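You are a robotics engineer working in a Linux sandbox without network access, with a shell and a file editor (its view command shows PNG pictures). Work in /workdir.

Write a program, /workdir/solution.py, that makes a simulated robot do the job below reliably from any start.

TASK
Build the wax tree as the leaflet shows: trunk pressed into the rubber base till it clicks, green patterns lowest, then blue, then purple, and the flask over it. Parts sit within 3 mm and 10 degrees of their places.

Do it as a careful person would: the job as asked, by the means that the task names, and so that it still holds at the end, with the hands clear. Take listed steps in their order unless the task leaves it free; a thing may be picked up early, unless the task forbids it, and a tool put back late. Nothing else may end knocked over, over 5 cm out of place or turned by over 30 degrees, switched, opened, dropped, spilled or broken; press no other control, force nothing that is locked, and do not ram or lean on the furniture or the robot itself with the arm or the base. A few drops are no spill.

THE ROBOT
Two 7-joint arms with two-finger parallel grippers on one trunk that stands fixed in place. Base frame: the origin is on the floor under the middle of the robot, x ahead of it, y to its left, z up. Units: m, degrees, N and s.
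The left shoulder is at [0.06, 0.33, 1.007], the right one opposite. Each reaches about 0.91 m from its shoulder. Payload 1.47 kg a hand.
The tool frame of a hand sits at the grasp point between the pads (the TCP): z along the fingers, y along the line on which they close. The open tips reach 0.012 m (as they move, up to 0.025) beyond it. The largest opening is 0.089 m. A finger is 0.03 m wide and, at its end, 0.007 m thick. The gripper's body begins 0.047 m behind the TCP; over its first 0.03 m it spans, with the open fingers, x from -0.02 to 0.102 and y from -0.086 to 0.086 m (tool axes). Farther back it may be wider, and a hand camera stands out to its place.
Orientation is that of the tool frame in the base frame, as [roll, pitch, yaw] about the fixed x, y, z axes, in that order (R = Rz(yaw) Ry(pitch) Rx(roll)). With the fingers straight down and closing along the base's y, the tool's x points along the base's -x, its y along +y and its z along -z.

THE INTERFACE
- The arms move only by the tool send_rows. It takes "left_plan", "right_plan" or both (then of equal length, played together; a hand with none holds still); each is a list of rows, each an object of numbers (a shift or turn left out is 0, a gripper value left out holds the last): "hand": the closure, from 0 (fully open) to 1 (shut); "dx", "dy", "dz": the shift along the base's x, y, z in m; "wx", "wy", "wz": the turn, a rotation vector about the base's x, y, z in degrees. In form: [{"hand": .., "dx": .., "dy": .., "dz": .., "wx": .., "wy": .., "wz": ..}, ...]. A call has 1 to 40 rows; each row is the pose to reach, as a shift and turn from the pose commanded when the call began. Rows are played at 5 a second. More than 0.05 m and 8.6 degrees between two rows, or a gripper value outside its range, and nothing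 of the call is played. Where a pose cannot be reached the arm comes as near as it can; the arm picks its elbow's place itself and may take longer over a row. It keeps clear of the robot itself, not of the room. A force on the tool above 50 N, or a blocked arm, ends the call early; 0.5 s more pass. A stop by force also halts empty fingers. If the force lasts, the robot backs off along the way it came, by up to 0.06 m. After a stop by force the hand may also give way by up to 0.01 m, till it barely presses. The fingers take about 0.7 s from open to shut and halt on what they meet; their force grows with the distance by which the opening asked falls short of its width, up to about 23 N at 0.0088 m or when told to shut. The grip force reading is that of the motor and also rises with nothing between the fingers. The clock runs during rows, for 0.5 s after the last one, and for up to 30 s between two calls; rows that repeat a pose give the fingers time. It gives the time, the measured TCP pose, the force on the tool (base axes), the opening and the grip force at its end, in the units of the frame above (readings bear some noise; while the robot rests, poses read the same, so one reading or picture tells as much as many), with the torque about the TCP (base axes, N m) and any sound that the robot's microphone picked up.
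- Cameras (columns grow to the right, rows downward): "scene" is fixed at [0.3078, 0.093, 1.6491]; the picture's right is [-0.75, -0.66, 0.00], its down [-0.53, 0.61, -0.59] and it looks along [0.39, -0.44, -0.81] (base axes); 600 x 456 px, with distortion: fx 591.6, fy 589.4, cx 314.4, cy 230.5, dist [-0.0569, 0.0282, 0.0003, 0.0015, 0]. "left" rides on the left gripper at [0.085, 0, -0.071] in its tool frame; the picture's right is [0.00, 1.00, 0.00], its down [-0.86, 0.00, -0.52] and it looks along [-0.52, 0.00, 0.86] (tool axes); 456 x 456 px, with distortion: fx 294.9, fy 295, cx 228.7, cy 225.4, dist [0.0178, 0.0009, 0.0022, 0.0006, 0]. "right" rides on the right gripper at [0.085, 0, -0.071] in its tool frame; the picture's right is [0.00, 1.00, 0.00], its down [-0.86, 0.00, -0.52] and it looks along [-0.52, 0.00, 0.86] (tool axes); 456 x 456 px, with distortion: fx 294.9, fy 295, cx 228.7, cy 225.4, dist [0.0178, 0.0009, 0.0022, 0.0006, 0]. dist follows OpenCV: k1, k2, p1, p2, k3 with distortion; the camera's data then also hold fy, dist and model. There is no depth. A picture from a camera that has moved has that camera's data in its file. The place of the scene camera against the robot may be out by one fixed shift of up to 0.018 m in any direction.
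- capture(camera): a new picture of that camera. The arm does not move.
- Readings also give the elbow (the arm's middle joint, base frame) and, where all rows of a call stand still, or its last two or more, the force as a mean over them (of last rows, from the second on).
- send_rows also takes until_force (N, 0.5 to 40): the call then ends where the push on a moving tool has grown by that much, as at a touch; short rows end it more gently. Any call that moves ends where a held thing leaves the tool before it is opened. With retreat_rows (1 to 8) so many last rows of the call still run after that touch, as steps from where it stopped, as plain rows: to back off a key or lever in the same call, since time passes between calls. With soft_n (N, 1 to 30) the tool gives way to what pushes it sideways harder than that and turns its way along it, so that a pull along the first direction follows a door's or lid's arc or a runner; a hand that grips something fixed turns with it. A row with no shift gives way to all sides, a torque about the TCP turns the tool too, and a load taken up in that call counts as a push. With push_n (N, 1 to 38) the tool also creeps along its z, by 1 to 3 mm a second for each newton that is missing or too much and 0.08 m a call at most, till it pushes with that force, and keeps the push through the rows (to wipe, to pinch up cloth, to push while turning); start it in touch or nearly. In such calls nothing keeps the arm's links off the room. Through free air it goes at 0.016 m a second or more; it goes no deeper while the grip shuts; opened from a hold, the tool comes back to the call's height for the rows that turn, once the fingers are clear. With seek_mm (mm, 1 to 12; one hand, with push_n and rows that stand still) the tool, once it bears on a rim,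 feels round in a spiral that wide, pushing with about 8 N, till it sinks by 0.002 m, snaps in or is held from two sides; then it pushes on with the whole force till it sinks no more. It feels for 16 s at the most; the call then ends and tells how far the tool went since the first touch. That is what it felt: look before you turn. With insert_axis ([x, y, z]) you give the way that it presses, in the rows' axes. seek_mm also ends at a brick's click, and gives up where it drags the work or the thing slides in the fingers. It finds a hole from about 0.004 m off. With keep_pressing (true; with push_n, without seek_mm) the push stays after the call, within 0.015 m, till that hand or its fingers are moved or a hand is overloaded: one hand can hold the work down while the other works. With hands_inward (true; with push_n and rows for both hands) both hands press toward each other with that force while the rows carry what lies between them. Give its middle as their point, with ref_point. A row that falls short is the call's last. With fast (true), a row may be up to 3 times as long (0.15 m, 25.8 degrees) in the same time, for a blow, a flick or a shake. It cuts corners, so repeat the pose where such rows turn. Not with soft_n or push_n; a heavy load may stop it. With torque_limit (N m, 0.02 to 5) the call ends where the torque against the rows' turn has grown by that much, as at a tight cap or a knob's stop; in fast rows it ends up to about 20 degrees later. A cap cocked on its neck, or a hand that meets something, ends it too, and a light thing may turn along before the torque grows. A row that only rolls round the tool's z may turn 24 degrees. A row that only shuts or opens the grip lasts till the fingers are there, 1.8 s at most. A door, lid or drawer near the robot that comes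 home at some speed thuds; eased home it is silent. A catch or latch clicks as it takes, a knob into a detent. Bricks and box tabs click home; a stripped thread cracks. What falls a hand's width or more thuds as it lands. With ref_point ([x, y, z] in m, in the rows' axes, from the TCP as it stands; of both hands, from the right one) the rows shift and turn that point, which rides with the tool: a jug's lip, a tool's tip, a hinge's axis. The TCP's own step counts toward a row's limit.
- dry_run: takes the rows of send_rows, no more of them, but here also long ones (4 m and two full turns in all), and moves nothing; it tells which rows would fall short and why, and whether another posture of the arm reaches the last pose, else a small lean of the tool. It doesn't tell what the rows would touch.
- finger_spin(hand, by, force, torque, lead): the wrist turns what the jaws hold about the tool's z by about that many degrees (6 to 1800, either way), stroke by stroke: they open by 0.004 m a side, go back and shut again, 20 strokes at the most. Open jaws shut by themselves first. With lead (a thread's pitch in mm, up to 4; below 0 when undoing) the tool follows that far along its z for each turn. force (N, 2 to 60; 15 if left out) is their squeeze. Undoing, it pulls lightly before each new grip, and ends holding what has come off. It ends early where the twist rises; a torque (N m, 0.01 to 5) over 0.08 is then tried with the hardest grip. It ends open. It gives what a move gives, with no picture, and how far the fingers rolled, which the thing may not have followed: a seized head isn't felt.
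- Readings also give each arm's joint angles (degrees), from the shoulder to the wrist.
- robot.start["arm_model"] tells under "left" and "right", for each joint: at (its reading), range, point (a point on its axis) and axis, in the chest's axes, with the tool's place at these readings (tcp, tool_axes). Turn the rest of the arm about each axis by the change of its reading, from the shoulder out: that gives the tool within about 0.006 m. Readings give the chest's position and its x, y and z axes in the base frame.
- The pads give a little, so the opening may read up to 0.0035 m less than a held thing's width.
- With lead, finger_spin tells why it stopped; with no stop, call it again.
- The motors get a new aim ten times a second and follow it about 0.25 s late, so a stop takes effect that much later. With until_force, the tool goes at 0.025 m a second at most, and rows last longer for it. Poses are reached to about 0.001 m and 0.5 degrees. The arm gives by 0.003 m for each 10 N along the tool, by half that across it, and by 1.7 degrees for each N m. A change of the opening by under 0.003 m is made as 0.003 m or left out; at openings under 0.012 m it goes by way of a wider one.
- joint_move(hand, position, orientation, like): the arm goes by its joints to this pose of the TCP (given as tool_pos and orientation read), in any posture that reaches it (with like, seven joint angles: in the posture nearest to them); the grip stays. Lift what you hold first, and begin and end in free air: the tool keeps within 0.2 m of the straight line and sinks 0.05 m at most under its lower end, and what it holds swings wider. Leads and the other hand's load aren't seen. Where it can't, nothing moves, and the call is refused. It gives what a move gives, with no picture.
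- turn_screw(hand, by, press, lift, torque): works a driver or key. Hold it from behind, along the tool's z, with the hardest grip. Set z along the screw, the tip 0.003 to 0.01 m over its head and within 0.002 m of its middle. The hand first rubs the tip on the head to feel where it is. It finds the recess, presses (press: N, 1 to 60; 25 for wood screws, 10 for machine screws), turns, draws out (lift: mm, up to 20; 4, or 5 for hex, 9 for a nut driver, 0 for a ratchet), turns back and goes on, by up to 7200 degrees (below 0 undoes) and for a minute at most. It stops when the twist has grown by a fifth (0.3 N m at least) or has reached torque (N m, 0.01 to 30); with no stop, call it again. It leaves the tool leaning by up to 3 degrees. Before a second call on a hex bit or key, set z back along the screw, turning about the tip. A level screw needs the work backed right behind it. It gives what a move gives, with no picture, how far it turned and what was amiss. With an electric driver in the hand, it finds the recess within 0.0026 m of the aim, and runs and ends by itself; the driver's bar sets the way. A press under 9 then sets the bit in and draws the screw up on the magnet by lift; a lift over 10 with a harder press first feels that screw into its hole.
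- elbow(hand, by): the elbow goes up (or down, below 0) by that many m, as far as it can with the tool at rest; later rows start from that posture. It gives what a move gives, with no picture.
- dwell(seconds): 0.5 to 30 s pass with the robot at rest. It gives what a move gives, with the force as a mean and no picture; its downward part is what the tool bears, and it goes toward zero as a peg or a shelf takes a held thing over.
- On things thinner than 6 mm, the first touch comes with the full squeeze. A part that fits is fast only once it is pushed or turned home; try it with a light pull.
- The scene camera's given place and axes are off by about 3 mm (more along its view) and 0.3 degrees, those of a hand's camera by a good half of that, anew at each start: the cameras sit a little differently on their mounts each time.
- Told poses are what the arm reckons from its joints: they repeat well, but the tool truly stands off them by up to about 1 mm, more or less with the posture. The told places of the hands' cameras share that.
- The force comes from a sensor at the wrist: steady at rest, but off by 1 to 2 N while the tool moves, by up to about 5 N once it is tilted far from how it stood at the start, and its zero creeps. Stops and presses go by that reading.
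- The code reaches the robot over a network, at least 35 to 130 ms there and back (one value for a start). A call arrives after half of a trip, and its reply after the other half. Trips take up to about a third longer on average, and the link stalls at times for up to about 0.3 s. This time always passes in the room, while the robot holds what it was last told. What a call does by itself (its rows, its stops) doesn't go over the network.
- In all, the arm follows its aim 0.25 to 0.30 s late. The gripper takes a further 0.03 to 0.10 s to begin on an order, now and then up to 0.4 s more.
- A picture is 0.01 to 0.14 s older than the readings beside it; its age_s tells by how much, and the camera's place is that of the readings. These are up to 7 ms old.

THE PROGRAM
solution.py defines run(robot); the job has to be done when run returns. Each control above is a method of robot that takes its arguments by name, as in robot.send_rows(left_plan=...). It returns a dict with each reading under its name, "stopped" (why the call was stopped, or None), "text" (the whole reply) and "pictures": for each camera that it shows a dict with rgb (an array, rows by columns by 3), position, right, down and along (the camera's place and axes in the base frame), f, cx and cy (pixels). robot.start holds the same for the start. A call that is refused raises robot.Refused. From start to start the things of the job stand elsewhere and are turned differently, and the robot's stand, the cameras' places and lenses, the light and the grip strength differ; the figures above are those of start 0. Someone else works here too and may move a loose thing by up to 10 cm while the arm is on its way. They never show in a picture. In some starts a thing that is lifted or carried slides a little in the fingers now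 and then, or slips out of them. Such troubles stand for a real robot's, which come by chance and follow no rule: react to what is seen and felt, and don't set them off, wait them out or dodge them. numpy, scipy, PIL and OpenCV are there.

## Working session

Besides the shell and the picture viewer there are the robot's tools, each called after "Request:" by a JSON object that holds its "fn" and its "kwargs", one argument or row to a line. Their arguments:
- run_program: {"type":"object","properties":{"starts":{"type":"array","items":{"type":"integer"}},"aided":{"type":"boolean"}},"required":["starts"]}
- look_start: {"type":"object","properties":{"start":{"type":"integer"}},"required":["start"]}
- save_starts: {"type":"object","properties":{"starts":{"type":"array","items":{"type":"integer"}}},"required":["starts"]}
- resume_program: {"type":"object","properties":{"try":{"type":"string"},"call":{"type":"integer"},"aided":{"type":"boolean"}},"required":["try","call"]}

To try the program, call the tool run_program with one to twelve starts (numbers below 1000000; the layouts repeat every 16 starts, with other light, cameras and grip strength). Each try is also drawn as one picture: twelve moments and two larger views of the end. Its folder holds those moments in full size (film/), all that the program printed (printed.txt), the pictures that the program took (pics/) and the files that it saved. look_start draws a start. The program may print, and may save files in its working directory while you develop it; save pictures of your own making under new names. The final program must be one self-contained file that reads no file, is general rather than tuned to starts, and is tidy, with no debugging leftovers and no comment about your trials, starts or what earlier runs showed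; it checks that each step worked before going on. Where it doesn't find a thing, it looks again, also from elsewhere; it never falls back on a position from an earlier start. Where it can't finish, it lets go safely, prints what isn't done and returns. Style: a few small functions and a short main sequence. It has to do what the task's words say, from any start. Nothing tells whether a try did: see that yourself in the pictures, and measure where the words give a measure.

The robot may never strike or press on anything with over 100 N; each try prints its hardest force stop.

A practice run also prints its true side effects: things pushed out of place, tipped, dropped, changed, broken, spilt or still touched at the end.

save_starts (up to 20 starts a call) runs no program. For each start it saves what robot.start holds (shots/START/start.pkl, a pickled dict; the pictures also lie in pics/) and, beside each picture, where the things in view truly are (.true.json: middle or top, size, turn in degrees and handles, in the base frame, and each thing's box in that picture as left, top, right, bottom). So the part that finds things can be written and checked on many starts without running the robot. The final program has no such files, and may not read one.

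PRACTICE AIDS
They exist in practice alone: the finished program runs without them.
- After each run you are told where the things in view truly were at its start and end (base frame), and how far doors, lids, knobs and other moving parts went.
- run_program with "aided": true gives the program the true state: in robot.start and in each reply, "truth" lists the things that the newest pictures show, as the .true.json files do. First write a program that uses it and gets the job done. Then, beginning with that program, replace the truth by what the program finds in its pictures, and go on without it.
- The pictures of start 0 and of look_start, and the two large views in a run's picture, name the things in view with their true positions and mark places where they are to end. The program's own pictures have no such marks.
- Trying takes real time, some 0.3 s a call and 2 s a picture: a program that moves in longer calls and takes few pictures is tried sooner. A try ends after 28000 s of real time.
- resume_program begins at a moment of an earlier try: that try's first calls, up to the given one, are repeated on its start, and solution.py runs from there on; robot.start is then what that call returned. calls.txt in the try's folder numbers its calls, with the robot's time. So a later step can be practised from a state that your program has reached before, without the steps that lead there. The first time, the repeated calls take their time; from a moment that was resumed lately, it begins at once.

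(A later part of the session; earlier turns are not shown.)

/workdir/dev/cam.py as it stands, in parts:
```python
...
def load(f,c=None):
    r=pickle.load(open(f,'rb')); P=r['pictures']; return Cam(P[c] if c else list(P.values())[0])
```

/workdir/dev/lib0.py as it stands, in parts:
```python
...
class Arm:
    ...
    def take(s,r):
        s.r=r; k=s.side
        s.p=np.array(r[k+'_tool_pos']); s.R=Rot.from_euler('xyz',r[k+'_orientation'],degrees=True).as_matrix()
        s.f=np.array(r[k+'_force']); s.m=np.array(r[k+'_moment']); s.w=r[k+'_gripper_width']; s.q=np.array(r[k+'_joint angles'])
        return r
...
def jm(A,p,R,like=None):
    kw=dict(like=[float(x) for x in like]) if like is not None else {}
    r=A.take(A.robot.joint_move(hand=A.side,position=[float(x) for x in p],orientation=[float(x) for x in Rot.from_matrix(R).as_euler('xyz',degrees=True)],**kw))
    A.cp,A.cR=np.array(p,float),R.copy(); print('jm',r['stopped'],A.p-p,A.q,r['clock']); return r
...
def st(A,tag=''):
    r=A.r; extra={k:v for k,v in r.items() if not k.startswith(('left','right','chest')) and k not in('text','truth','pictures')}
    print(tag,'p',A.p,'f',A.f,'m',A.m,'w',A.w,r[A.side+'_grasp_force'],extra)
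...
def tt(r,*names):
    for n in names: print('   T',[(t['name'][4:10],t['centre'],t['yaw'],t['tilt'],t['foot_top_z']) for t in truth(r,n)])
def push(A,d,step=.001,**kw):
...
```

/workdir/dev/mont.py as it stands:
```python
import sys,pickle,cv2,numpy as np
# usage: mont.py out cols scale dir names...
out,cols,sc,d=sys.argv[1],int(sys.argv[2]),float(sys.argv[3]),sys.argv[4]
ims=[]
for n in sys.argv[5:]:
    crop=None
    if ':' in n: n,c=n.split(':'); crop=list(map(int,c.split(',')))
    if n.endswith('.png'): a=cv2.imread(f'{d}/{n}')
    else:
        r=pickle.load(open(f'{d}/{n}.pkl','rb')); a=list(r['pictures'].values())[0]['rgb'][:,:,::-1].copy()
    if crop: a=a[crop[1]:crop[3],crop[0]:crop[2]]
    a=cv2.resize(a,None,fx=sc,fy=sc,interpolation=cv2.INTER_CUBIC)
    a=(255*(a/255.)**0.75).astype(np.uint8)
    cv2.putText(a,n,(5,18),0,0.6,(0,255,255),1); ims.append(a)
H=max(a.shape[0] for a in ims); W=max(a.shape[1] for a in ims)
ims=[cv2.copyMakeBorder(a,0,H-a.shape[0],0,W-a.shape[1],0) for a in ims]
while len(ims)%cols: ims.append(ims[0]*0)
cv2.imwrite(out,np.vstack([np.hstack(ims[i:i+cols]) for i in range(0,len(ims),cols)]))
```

View /workdir/v/m.png

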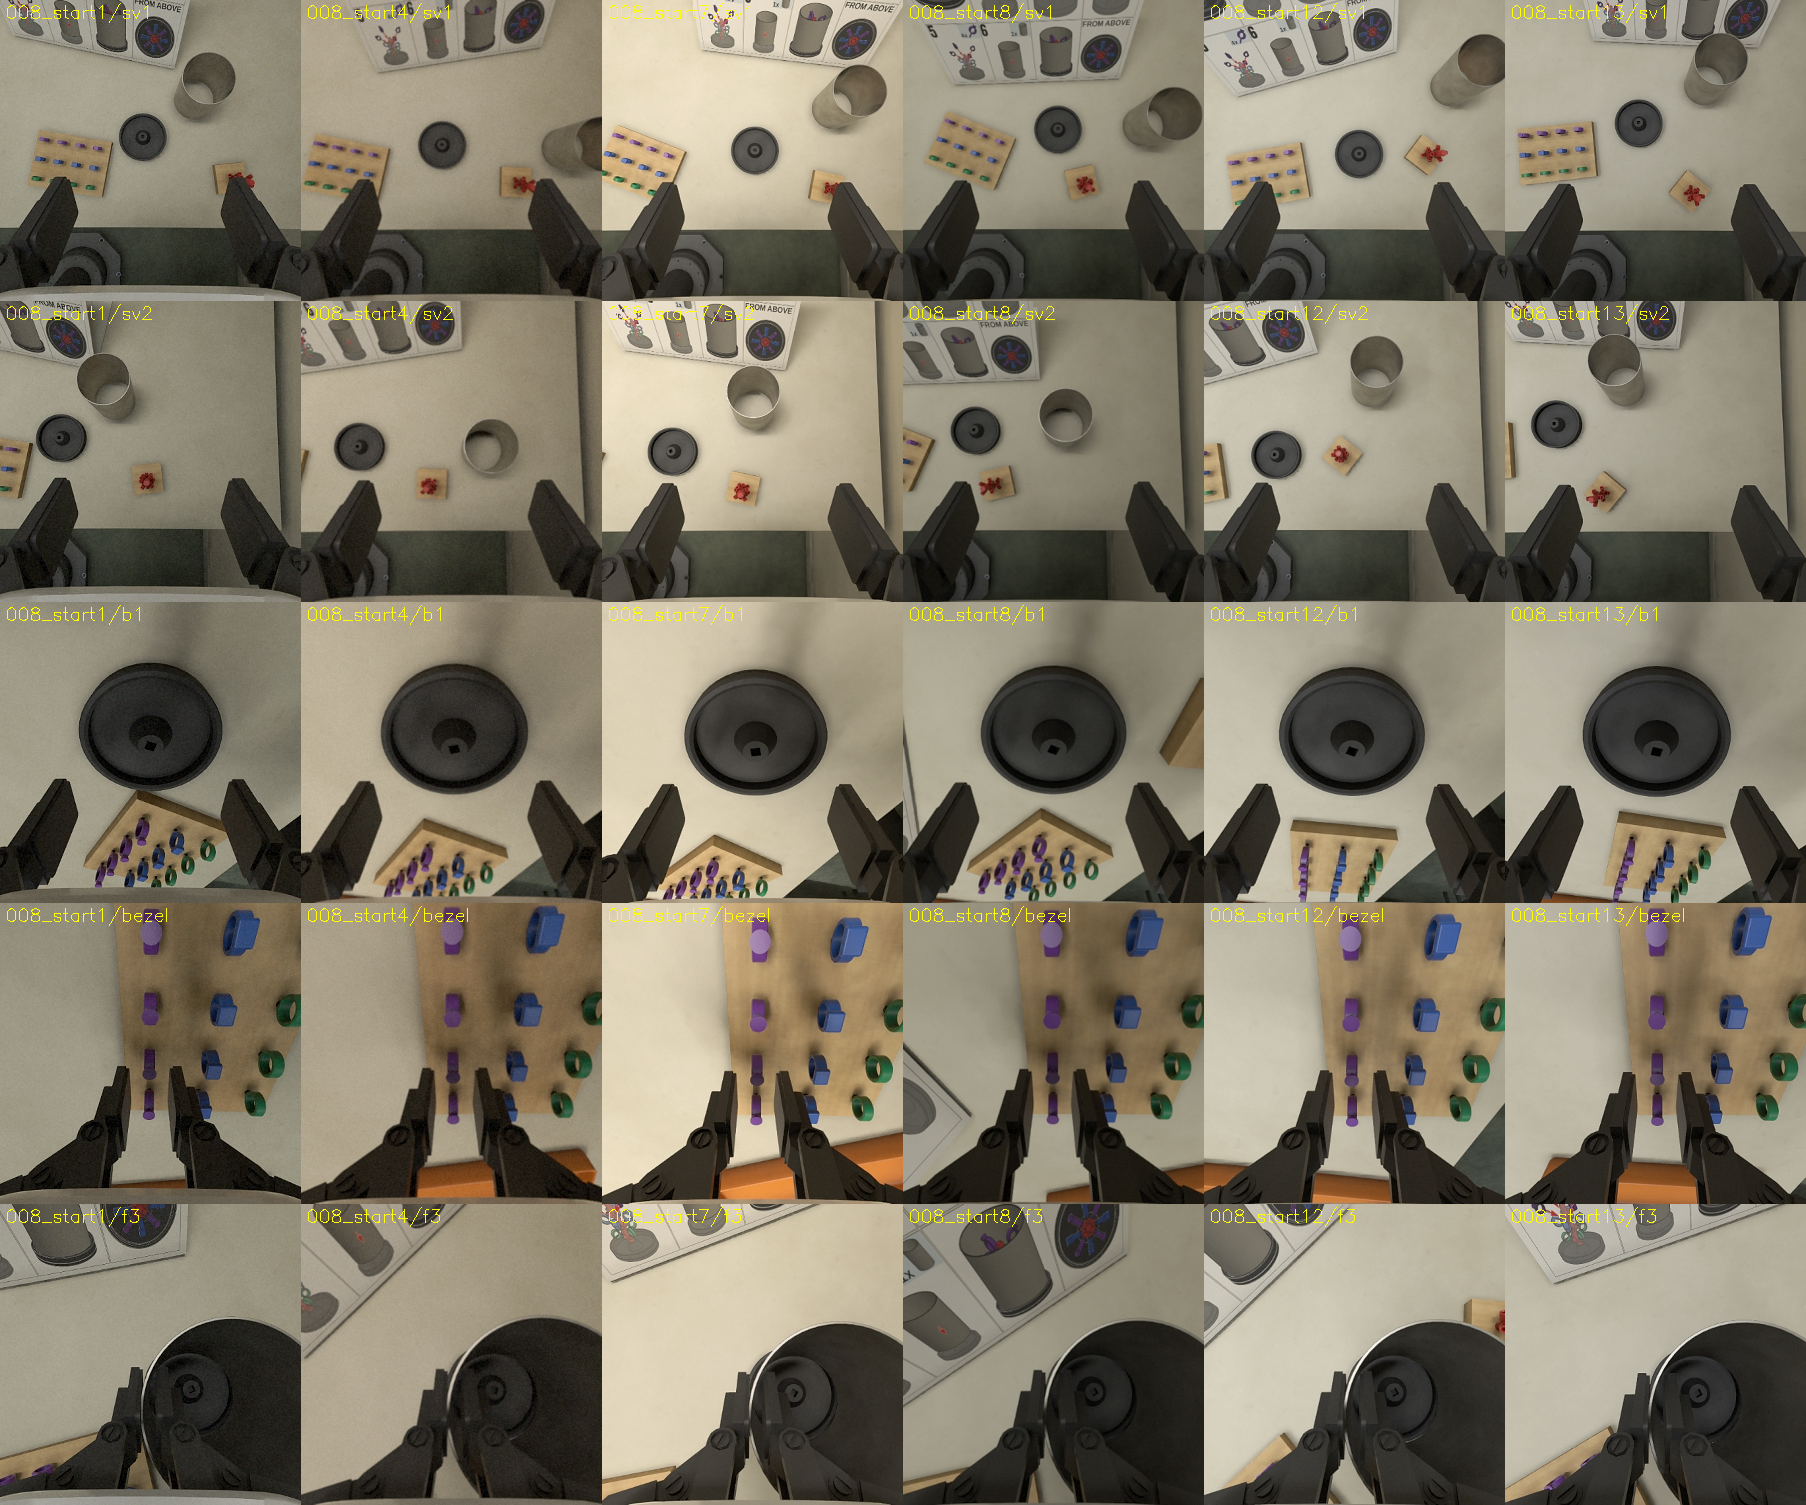

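```bash
cd /workdir; python3 dev/mont.py v/m.png 3 4 runs 003_start0/base1:0,260,140,440 008_start7/b0:0,260,140,440 008_start7/b0:316,260,456,440; cd dev; python3 - <<'E'
from cam import *
import glob
# hue statistics of saturated pixels
for s in [1,4,7,8,12,13]:
    o=[]
    for n in ['bezel','tr1']:
        a=load(f'../runs/008_start{s}/{n}.pkl').rgb; a=cv2.GaussianBlur(a.astype(np.float32),(0,0),1); h=cv2.cvtColor(a/255,cv2.COLOR_RGB2HSV)
        H=(h[...,0]+30)%360-30
        for lo,hi in ([(100,180),(190,250),(250,330),(25,50)] if n=='bezel' else [(-30,15)]):
            m=cv2.erode(((H>lo)&(H<hi)&(h[...,1]>.25)).astype(np.uint8),np.ones((3,3)))>0
            o.append((np.percentile(H[m],[3,50,97]).round().astype(int).tolist(),np.percentile(h[...,1][m],50).round(2).item()))
    print(s,[(a,round(b,2)) for a,b in o],np.median(a.reshape(-1,3),0).round())
E
```

```text
1 [([110, 140, 146], 0.64), ([220, 223, 232], 0.66), ([271, 276, 296], 0.54), ([33, 36, 42], 0.48), ([1, 6, 11], 0.83)] [90. 85. 68.]
4 [([113, 136, 143], 0.62), ([221, 224, 233], 0.62), ([281, 286, 306], 0.51), ([31, 34, 42], 0.51), ([1, 6, 11], 0.86)] [91. 81. 63.]
7 [([114, 135, 144], 0.6), ([221, 223, 231], 0.58), ([280, 284, 309], 0.51), ([30, 35, 40], 0.5), ([3, 7, 12], 0.82)] [141. 127.  98.]
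8 [([111, 138, 144], 0.63), ([221, 223, 231], 0.62), ([274, 278, 299], 0.57), ([33, 36, 43], 0.49), ([2, 6, 11], 0.83)] [101.  94.  75.]
12 [([110, 141, 146], 0.61), ([222, 224, 232], 0.63), ([270, 275, 296], 0.53), ([32, 35, 43], 0.46), ([1, 6, 11], 0.8)] [124. 118.  97.]
13 [([109, 140, 146], 0.6), ([222, 224, 232], 0.64), ([268, 275, 297], 0.53), ([33, 35, 43], 0.46), ([2, 5, 10], 0.84)] [118. 111.  92.]
```

View /workdir/v/m.png

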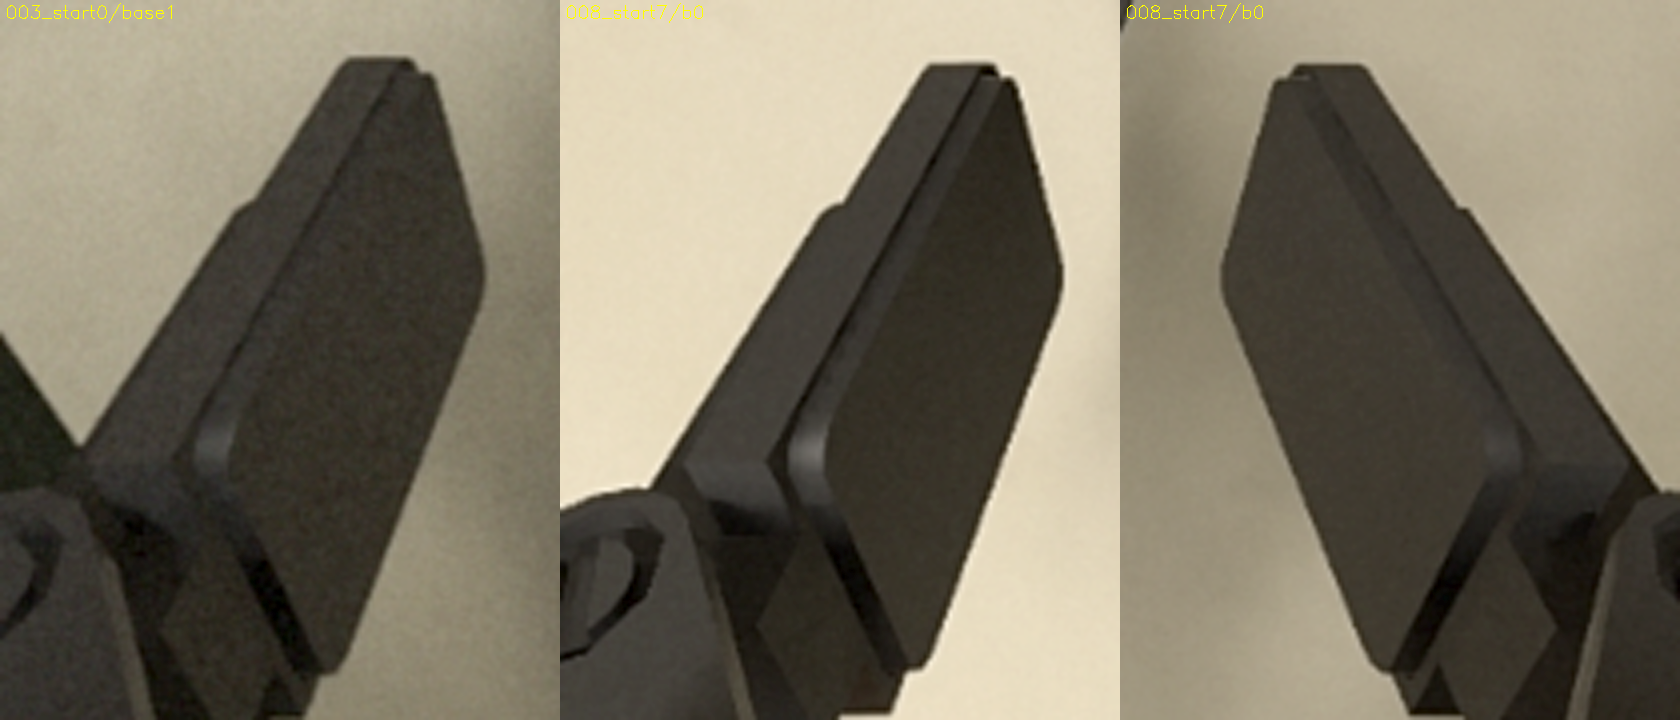

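```bash
cd /workdir/dev; cat > p1.py <<'E'
"""Builds the wax tree with the right hand, guided by that hand's camera.

Poses are 4x4 matrices, lengths are in metres and angles in degrees. A part's own frame has its
origin at its lowest point and z along its axis. Poses are measured by fitting outlines to pictures.
"""
from collections import namedtuple
from itertools import product

import cv2
import numpy as np
from numpy.linalg import inv, norm
from scipy.spatial.transform import Rotation

MM = 0.001
UP = np.array([0.0, 0.0, 1.0])


# ---------------------------------------------------------------- poses

def shift(x=0.0, y=0.0, z=0.0):
    pose = np.eye(4)
    pose[:3, 3] = x, y, z
    return pose


def turn(x=0.0, y=0.0, z=0.0):
    pose = np.eye(4)
    pose[:3, :3] = Rotation.from_rotvec([x, y, z], degrees=True).as_matrix()
    return pose


def place(pose):
    return pose[:3, 3]


def turn_of(pose):
    return Rotation.from_matrix(pose[:3, :3]).as_rotvec(degrees=True)


def apply(pose, points):
    return np.asarray(points) @ pose[:3, :3].T + pose[:3, 3]


def bearing(vector):
    return np.degrees(np.arctan2(vector[1], vector[0]))


def wrap(angle, period=360, near=0):
    return (angle - near + period / 2) % period - period / 2 + near


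def tilt(pose):
    return np.degrees(np.arccos(np.clip(pose[2, 2], -1, 1)))


def upright(pose):
    return shift(*place(pose)) @ turn(z=bearing(pose[:, 0]))


def tool_at(point, yaw, lean=0):
    """Fingers down with the camera on the side `yaw`, then leaned so that they point that way."""
    return shift(*point) @ turn(z=yaw) @ turn(y=-lean) @ turn(x=180)


# ---------------------------------------------------------------- the parts

# A model is a list of shapes: convex solids seen by their outline, and lines with their dark side to the left.
Shape = namedtuple("Shape", "tone solids lines", defaults=((), ()))


def lathe(*profile, sides=24):
    """The corners of a solid of revolution, from (radius, height) pairs in mm."""
    a = np.arange(sides) * 2 * np.pi / sides
    return np.vstack([np.c_[r * np.cos(a), r * np.sin(a), np.full(sides, z)] for r, z in profile]) * MM


def box(*spans):
    return np.array(list(product(*spans))) * MM


def socket(tier, k):
    """The pose, in the trunk's frame, of the pattern that sits in socket k of a tier."""
    return turn(z=90 * k + 45 * (tier != 1)) @ shift(z=0.019 + 0.027 * tier) @ turn(y=45) @ shift(z=0.011)


def finger_lines():
    """The straight edges of the fully open fingers, in the tool frame."""
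    ends = np.array([[(-15, 44.5, -24), (-15, 44.5, 6)], [(-10, 44.5, 11.5), (10, 44.5, 11.5)],
                     [(15, 47, 12), (15, 50.5, 12)], [(16, 51.5, 8), (16, 51.5, 0)]]) * MM
    mirrored = ends[:, ::-1] * [1, -1, 1]
    return [np.linspace(a, b, 16) for a, b in np.vstack([ends, mirrored])]


def finger_solids(opening):
    y = opening / 2 / MM
    z = 25 - 13 * (y / 44.5) ** 2
    pad = box((-16, 16), (y, y + 8), (z - 45, z))
    link = np.vstack([box((-12, 12), (y, y + 23), (z - 35,)), box((-16, 16), (y / 2, y + 60), (-60,))])
    return [solid * [1, side, 1] for solid in (pad, box((-11, 11), (y, y + 13), (z - 45, z - 5)), link)
            for side in (1, -1)]


TIERS = ("green", "blue", "purple")
RING_HEIGHT, STEM_DEPTH, BOARD_FLOOR = 0.0235, 0.010, 0.006
TRUNK_HEIGHT, PEG_DEPTH, PEG_FLOOR = 0.108, 0.013, 0.012
BASE_RADIUS, BASE_RIM, BASE_FLOOR = 0.058, 0.020, 0.006
FLASK_RADIUS, FLASK_HEIGHT = 0.050, 0.130

RING = apply(shift(z=RING_HEIGHT) @ turn(x=90), lathe((10.5, -4), (10.5, 4), sides=40))
STEM = lathe((0.7, 0), (1.5, 1.2), (1.5, 14), sides=12)
HEADS = {"green": [], "blue": [box((-6, 6), (-5, 5), (33, 37))], "purple": [lathe((2.5, 34), (4.8, 39.5))]}
PATTERN = {colour: [Shape(colour, [RING, STEM] + HEADS[colour])] for colour in TIERS}
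PLANTED = {colour: [Shape(colour, [RING] + HEADS[colour])] for colour in TIERS}
TUBES = [apply(socket(tier, k), lathe((4.2, -7), (4.2, 10))) for tier in range(3) for k in range(4)]
TRUNK = [Shape("red", [lathe((6, 13), (6, 105), (4.5, 108))] + TUBES)]
BASE = [Shape("black", [lathe((57.5, 0), (57.5, 19.5), sides=90)])]
FLASK_RIM = [Shape("steel", lines=[lathe((49.5, 130), sides=180)])]
FLASK = FLASK_RIM + [Shape("steel", lines=[lathe((49.5, 0), sides=90)[::-1]])]
FINGERS = [Shape("black", lines=finger_lines())]
HUES = {"red": (4, 19), "green": (142, 48), "blue": (222, 26), "purple": (286, 36)}
CONTRASTS = {"black": 2.0, "steel": 6.0}


# ---------------------------------------------------------------- seeing

def hull(pixels):
    """The corner indices of the outline of a convex solid, and the outward normals of its sides."""
    corners = cv2.convexHull(pixels.astype(np.float32), returnPoints=False)[:, 0]
    sides = pixels[np.roll(corners, -1)] - pixels[corners]
    return corners, sides[:, ::-1] * [1, -1] / (norm(sides, axis=1, keepdims=True) + 1e-9)


def covered(pixels, solid_pixels):
    corners, normals = hull(solid_pixels)
    return (pixels @ normals.T < (normals * solid_pixels[corners]).sum(1)).all(-1)


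def sample(image, pixels):
    return cv2.remap(image, pixels.astype(np.float32), None, cv2.INTER_LINEAR, borderMode=cv2.BORDER_REPLICATE)


def camera_pose(picture):
    pose = shift(*picture["position"])
    pose[:3, :3] = Rotation.from_matrix(np.c_[picture["right"], picture["down"], picture["along"]]).as_matrix()
    return pose


class View:
    """A picture, the pose of its camera, and the pose and opening of the hand that carries it."""

    def __init__(self, picture, camera, tool, opening):
        self.camera, self.tool = camera, tool
        self.focal = np.array([picture["f"], picture.get("fy", picture["f"])])
        self.centre = np.array([picture["cx"], picture["cy"]])
        self.lens = picture.get("dist", np.zeros(5))
        self.rgb = cv2.GaussianBlur(np.asarray(picture["rgb"], np.float32), (0, 0), 0.5)
        self.tones = {}
        self.clear = np.zeros(self.rgb.shape[:2], np.float32)
        self.clear[4:-16, 4:-4] = 1
        for solid in finger_solids(opening):
            pixels = self.project(apply(tool, solid))
            cv2.fillConvexPoly(self.clear, pixels[hull(pixels)[0]].round().astype(np.int32), 0)

    def project(self, points):
        q = (points - place(self.camera)) @ self.camera[:3, :3]
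        depth = np.maximum(q[..., 2], 0.01)
        x, y = np.clip(q[..., 0] / depth, -3, 3), np.clip(q[..., 1] / depth, -3, 3)
        k1, k2, p1, p2, k3 = self.lens
        r = np.minimum(x * x + y * y, 2)
        scale = 1 + r * (k1 + r * (k2 + r * k3)) + 2 * (p1 * y + p2 * x)
        return np.stack([x * scale + p2 * r, y * scale + p1 * r], -1) * self.focal + self.centre

    def tone(self, name):
        """An image that is about 1 higher on things of this tone than beside them."""
        if name not in self.tones:
            if name in HUES:
                hue, saturation, value = cv2.split(cv2.cvtColor(self.rgb, cv2.COLOR_RGB2HSV))
                middle, width = HUES[name]
                fit = np.minimum((width - abs(wrap(hue - middle))) / 5, (saturation * value - 5) / 8)
                self.tones[name] = np.clip(np.minimum(fit, (saturation - 0.15) / 0.12), 0, 1)
            else:
                self.tones[name] = -CONTRASTS[name] * np.log(self.rgb.mean(2) + 12)
        return self.tones[name]

    def outline(self, shape, pose):
        """Points on the visible outline of a shape, in its own frame, and their outward normals in the picture."""
        points, normals = [], []
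        solids = [self.project(apply(pose, solid)) for solid in shape.solids]
        for solid, pixels in zip(shape.solids, solids):
            corners, sides = hull(pixels)
            loop = np.append(corners, corners[0])
            way = np.r_[0, np.cumsum(norm(np.diff(pixels[loop], axis=0), axis=1))]
            stations = np.arange(0, way[-1], max(1.5, way[-1] / 200))
            points.append(np.stack([np.interp(stations, way, axis) for axis in solid[loop].T], 1))
            normals.append(sides[np.searchsorted(way, stations, "right") - 1])
        for line in shape.lines:
            along = np.gradient(self.project(apply(pose, line)), axis=0)
            points.append(line)
            normals.append(along[:, ::-1] * [-1, 1] / (norm(along, axis=1, keepdims=True) + 1e-9))
        points, normals = np.vstack(points), np.vstack(normals)
        if not len(points):
            return points, normals
        probes = self.project(apply(pose, points))[:, None] + normals[:, None] * np.array([[0.2], [3.0]])
        free = sample(self.clear, probes)[:, 0] > 0.5
        for pixels in solids:
            free &= ~covered(probes, pixels).any(1)
        return points[free], normals[free]

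    def edges(self, shape, pose, reach):
        """Outline points, their normals, the edges found within `reach` pixels of them, and how sure those are."""
        points, normals = self.outline(shape, pose)
        pixels = self.project(apply(pose, points))
        if not len(points):
            return points, normals, pixels, np.zeros(0)
        steps = np.arange(-reach - 2, reach + 2.1, 0.5)
        lines = pixels[:, None] + normals[:, None] * steps[:, None]
        tone, rgb = sample(self.tone(shape.tone), lines), sample(self.rgb, lines)
        drop = np.clip(tone[:, :-8] - tone[:, 8:], 0, 1)
        slope = norm(rgb[:, 2:-6] - rgb[:, 6:-2], axis=2)
        best = np.argmax(drop * np.sqrt(slope) / (1 + 0.5 * (steps[4:-4] / reach) ** 2), axis=1)
        pixels = pixels + normals * steps[best + 4, None]
        across = sample(self.rgb, pixels[:, None] + normals[:, None] * np.arange(-1.75, 2, 0.5)[:, None])
        contrast = across[:, 0] - across[:, -1]
        inside = ((across - across[:, -1:]) * contrast[:, None]).sum(2) / ((contrast ** 2).sum(1)[:, None] + 1)
        pixels = pixels + normals * (np.clip(inside, 0, 1).sum(1) / 2 - 2)[:, None]
        return points, normals, pixels, np.clip(2 * drop[np.arange(len(best)), best] - 0.5, 0, 1)


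def fit(views, model, guess, slack, reaches=(10, 6, 3, 2), pivot=0.0):
    """Fits a model's pose to pictures; gives the pose and the share of the outline that lies on edges.

    slack is how far the guess may be off, along and about its own axes (mm, degrees), at the height `pivot`.
    """
    def posed(x):
        move = x * slack
        return guess @ shift(*(move[:3] * MM + UP * pivot)) @ turn(*move[3:]) @ shift(z=-pivot)

    def misses(x):
        pose = posed(x)
        return np.concatenate([((view.project(apply(pose, points)) - pixels) * normals).sum(1)
                               for view, points, normals, pixels, _ in found])

    x = np.zeros(6)
    for reach in reaches:
        found = [(view, *view.edges(shape, posed(x), reach)) for view in views for shape in model]
        sure = np.concatenate([edges[-1] for edges in found])
        if sure.sum() < 8:
            return guess, 0.0
        miss, start = misses(x), x
        jacobian = np.stack([(misses(x + step) - miss) * 100 for step in np.eye(6) / 100], 1)
        for _ in range(4):
            weight = sure / (1 + ((miss + jacobian @ (x - start)) * 3 / reach) ** 2) * (3 / reach) ** 2
            lever = jacobian.T * weight
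            x = np.linalg.solve(lever @ jacobian + np.eye(6), lever @ (jacobian @ start - miss))
    return posed(x), float(np.mean(sure * (abs(misses(x)) < 1)))


def best_fit(views, model, guesses, slack, **options):
    return max((fit(views, model, guess, slack, **options) for guess in guesses), key=lambda result: result[1])
E
cat > dv.py <<'E'
import pickle,json,glob,sys
sys.path.insert(0,'/workdir/dev')
from p1 import *
np.set_printoptions(precision=2,suppress=True,linewidth=170)
def tool_of(r,side='right'):
    T=shift(*r[side+'_tool_pos']); T[:3,:3]=Rotation.from_euler('xyz',r[side+'_orientation'],degrees=True).as_matrix(); return T
MOUNT=shift(.085,0,-.071); _a=np.radians(31.1); MOUNT[:3,:3]=np.c_[[0,1,0],[-np.cos(_a),0,-np.sin(_a)],[-np.sin(_a),0,np.cos(_a)]]
def mk(p,w=.089,fix=np.eye(4)):
    tool=camera_pose(p)@inv(MOUNT); return View(p,tool@fix@MOUNT,tool,w)
def ld(f,w=.089,fix=np.eye(4)):
    return mk(pickle.load(open('/workdir/runs/'+f+'.pkl','rb'))['pictures']['right'],w,fix)
def draw(v,items,sc=3,crop=None,size=None):
    a=cv2.resize((255*(np.clip(v.rgb[:,:,::-1],0,255)/255)**.7).astype(np.uint8),None,fx=sc,fy=sc,interpolation=cv2.INTER_CUBIC); al=[]
    for model,pose in items:
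        for sh in model:
            P,N,E,s=v.edges(sh,pose,2); px=v.project(apply(pose,P)); al.append(px)
            for p,e,k in zip(px,E,s):
                cv2.circle(a,tuple(((p+.5)*sc-.5).round().astype(int).tolist()),1,(0,255,255) if k>.5 and norm(p-e)<1 else (255,255,0),-1)
    if size:
        al=np.vstack(al); c=np.clip((al.min(0)+al.max(0))/2 if len(al) else np.array([228,228]),size/2,456-size/2).astype(int); crop=(c[0]-size//2,c[1]-size//2,c[0]+size//2,c[1]+size//2)
    if crop: a=a[crop[1]*sc:crop[3]*sc,crop[0]*sc:crop[2]*sc]
    return a
def grid(ims,cols,out='/workdir/v/m.png'):
    H=max(a.shape[0] for a in ims); W=max(a.shape[1] for a in ims)
    ims=[cv2.copyMakeBorder(a,0,H-a.shape[0],0,W-a.shape[1],0) for a in ims]
    while len(ims)%cols: ims.append(ims[0]*0)
    cv2.imwrite(out,np.vstack([np.hstack(ims[i:i+cols]) for i in range(0,len(ims),cols)]))
def six(T): return np.r_[place(T)*1000,turn_of(T)]
LAY={int(k):v for k,v in json.load(open('/workdir/dev/layouts.json')).items()}
def tru(s,n): return [shift(*t['centre'][:2],t['foot_top_z'][0])@turn(z=t['yaw']) for t in LAY[s%16] if n in t['name']]
E
cat > c1.py <<'E'
from dv import *
X=[];ims=[];V=[]
for s in range(16):
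    r=pickle.load(open(f'../shots/{s}/start.pkl','rb'))
    for side in ['left','right']:
        if s<3: print(six(inv(tool_of(r,side))@camera_pose(r['pictures'][side])@inv(MOUNT)))
        v=mk(r['pictures'][side]); T,q=fit([v],FINGERS,np.eye(4),[2,2,2,0,0,0]); X.append(np.r_[six(T)[:3],q]); V.append(v)
X=np.array(X); print(X.T,X.mean(0),X.std(0))
E
sed -i 's/free = sample(self.clear, probes)\[:, 0\] > 0.5/free = (sample(self.clear, probes)[:, 0] > 0.5) | (shape is FINGERS[0])/' p1.py
sed -i 's/FINGERS,np.eye(4),\[2,2,2,0,0,0\]); /FINGERS,v.tool,[2,2,2,0,0,0]); T=inv(v.tool)@T; /' c1.py; python3 c1.py
```

```text
[-0.1  -0.41  0.3  -0.03  0.   -0.  ]
[-0.28  0.11 -0.06  0.01 -0.01 -0.05]
[-0.35 -0.11  0.22 -0.06 -0.12  0.06]
[-0.13  0.19 -0.18 -0.06 -0.09  0.1 ]
[ 0.05  0.14  0.34 -0.04 -0.04 -0.03]
[-0.17  0.34 -0.3  -0.05 -0.04  0.03]
[[ 2.03 -2.55  2.06 -1.05  1.58  0.    2.28  0.66  2.14 -2.4   4.   -1.56  0.24  1.56  2.97 -0.97 -4.16 -3.51  4.09 -3.28  2.19 -3.41  0.    1.28 -4.91 -0.26 -3.15
   2.05 -2.56  1.3   2.24  1.21]
 [-0.04  4.78  0.72  1.27  1.34  0.   -0.97 -0.33  0.09 -3.39  3.39  3.05  1.34  4.8  -1.42  3.36  3.25 -2.94  0.84  1.71 -1.28 -5.29  0.   -0.44  1.04  2.92  0.43
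   2.79  2.42  0.81 -1.05 -1.6 ]
 [ 1.59 -1.7   3.29 -0.24  1.58  0.    1.05  0.28  3.38 -2.34  2.9   5.77  0.54 -0.61  0.71  1.02 -0.85 -1.89 -0.05  3.56 -1.07 -0.43  0.    2.92  0.17  1.95  6.79
   0.4   0.64  0.88 -0.    0.54]
 [ 0.14  0.13  0.35  0.11  0.16  0.    0.04  0.1   0.26  0.24  0.08  0.17  0.17  0.12  0.11  0.12  0.16  0.04  0.11  0.22  0.06  0.18  0.    0.07  0.15  0.17  0.17
   0.18  0.16  0.08  0.04  0.19]] [0.   0.67 0.96 0.13] [2.46 2.26 2.01 0.07]
```

```bash
cd /workdir/dev; sed -i 's/return \[np.linspace(a, b, 16) for a, b in/return [np.linspace(b, a, 16) for a, b in/' p1.py; cat >> c1.py <<'E'
ims=[]
for s in [1,7]:
    v=ld(f'008_start{s}/b0'); T,q=fit([v],FINGERS,v.tool,[2,2,2,0,0,0]); fix=inv(inv(v.tool)@T); print(six(fix),q); ims.append(draw(v,[(FINGERS,T)],3,(0,260,140,440)))
    v=ld(f'008_start{s}/b1',fix=fix); g=tru(s,'base')[0]; T,q=fit([v],BASE,g,[5,5,2,0,0,0]); print('base',six(inv(g)@T),q); ims.append(draw(v,[(BASE,T)],2,size=250))
    v=ld(f'008_start{s}/tr1',.03,fix=fix); g=tru(s,'sprue trunk')[0]; T,q=fit([v],TRUNK,g,[5,5,2,1,1,5]); print('trunk',six(inv(g)@T),q); ims.append(draw(v,[(TRUNK,T)],4,size=120))
    v=ld(f'008_start{s}/f0',.04,fix=fix); g=tru(s,'flask')[0]; T,q=fit([v],FLASK,g,[5,5,2,1,1,0]); print('flask',six(inv(g)@T),q); ims.append(draw(v,[(FLASK,T)],2,size=240))
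grid(ims,4)
E
python3 c1.py | tail -19
```

```text
[-0.13  0.19 -0.18 -0.06 -0.09  0.1 ]
[ 0.05  0.14  0.34 -0.04 -0.04 -0.03]
[-0.17  0.34 -0.3  -0.05 -0.04  0.03]
[[-2.29 -0.01 -0.9   0.94 -0.18  1.2   0.14 -0.18 -1.1   1.66  0.59 -0.77  0.08  0.4   0.14 -1.48 -0.44  1.09  0.27  1.45  1.41 -0.95  0.78  0.19  1.38  0.19 -0.58
   0.54  1.85  1.45 -0.21  2.61]
 [-1.29  0.7  -0.58 -1.24  0.95  1.44 -0.81 -1.64  2.4   1.49  0.7   1.19  0.26  0.3  -2.    1.84 -2.04 -1.15 -0.83 -2.72 -0.09 -2.    0.63  1.47 -2.43 -1.44 -0.01
   0.32 -2.42  0.64 -1.46  0.42]
 [ 2.21 -0.49 -1.36  1.98  0.32 -2.51 -3.36 -3.69  1.24 -0.8  -2.87  0.42 -2.41 -1.14 -1.95  0.28  2.28 -1.25 -5.03 -1.36 -5.43  1.54 -0.52 -1.3  -1.71 -1.28 -0.54
  -3.37  0.47 -2.23 -0.6  -5.39]
 [ 0.97  0.94  0.88  0.95  0.93  0.93  0.94  0.91  0.96  0.88  0.95  0.97  0.96  0.88  0.89  0.93  0.95  0.94  0.96  0.94  0.97  0.93  0.95  0.93  0.94  0.93  0.88
   0.96  0.96  0.86  0.97  0.85]] [ 0.29 -0.29 -1.25  0.93] [1.05 1.39 2.04 0.03]
[-0.94  1.21 -1.98 -0.    0.   -0.  ] 0.9921875
base [1.89 1.15 0.13 0.   0.   0.  ] 0.9678193926811218
trunk [ 2.52  0.4  -0.58  0.07 -0.19  0.05] 0.9867345690727234
flask [ 0.89  2.15 -1.27  0.51  0.17  0.  ] 0.7644723653793335
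[ 1.71 -1.81 -0.73  0.    0.   -0.  ] 0.984375
base [-0.81  0.9   0.94  0.    0.    0.  ] 1.0
trunk [-0.47  0.19 -0.43  0.15 -0.12  0.01] 0.9952152967453003
flask [-0.76  1.46 -0.7   0.21  0.16 -0.  ] 0.7794409394264221
```

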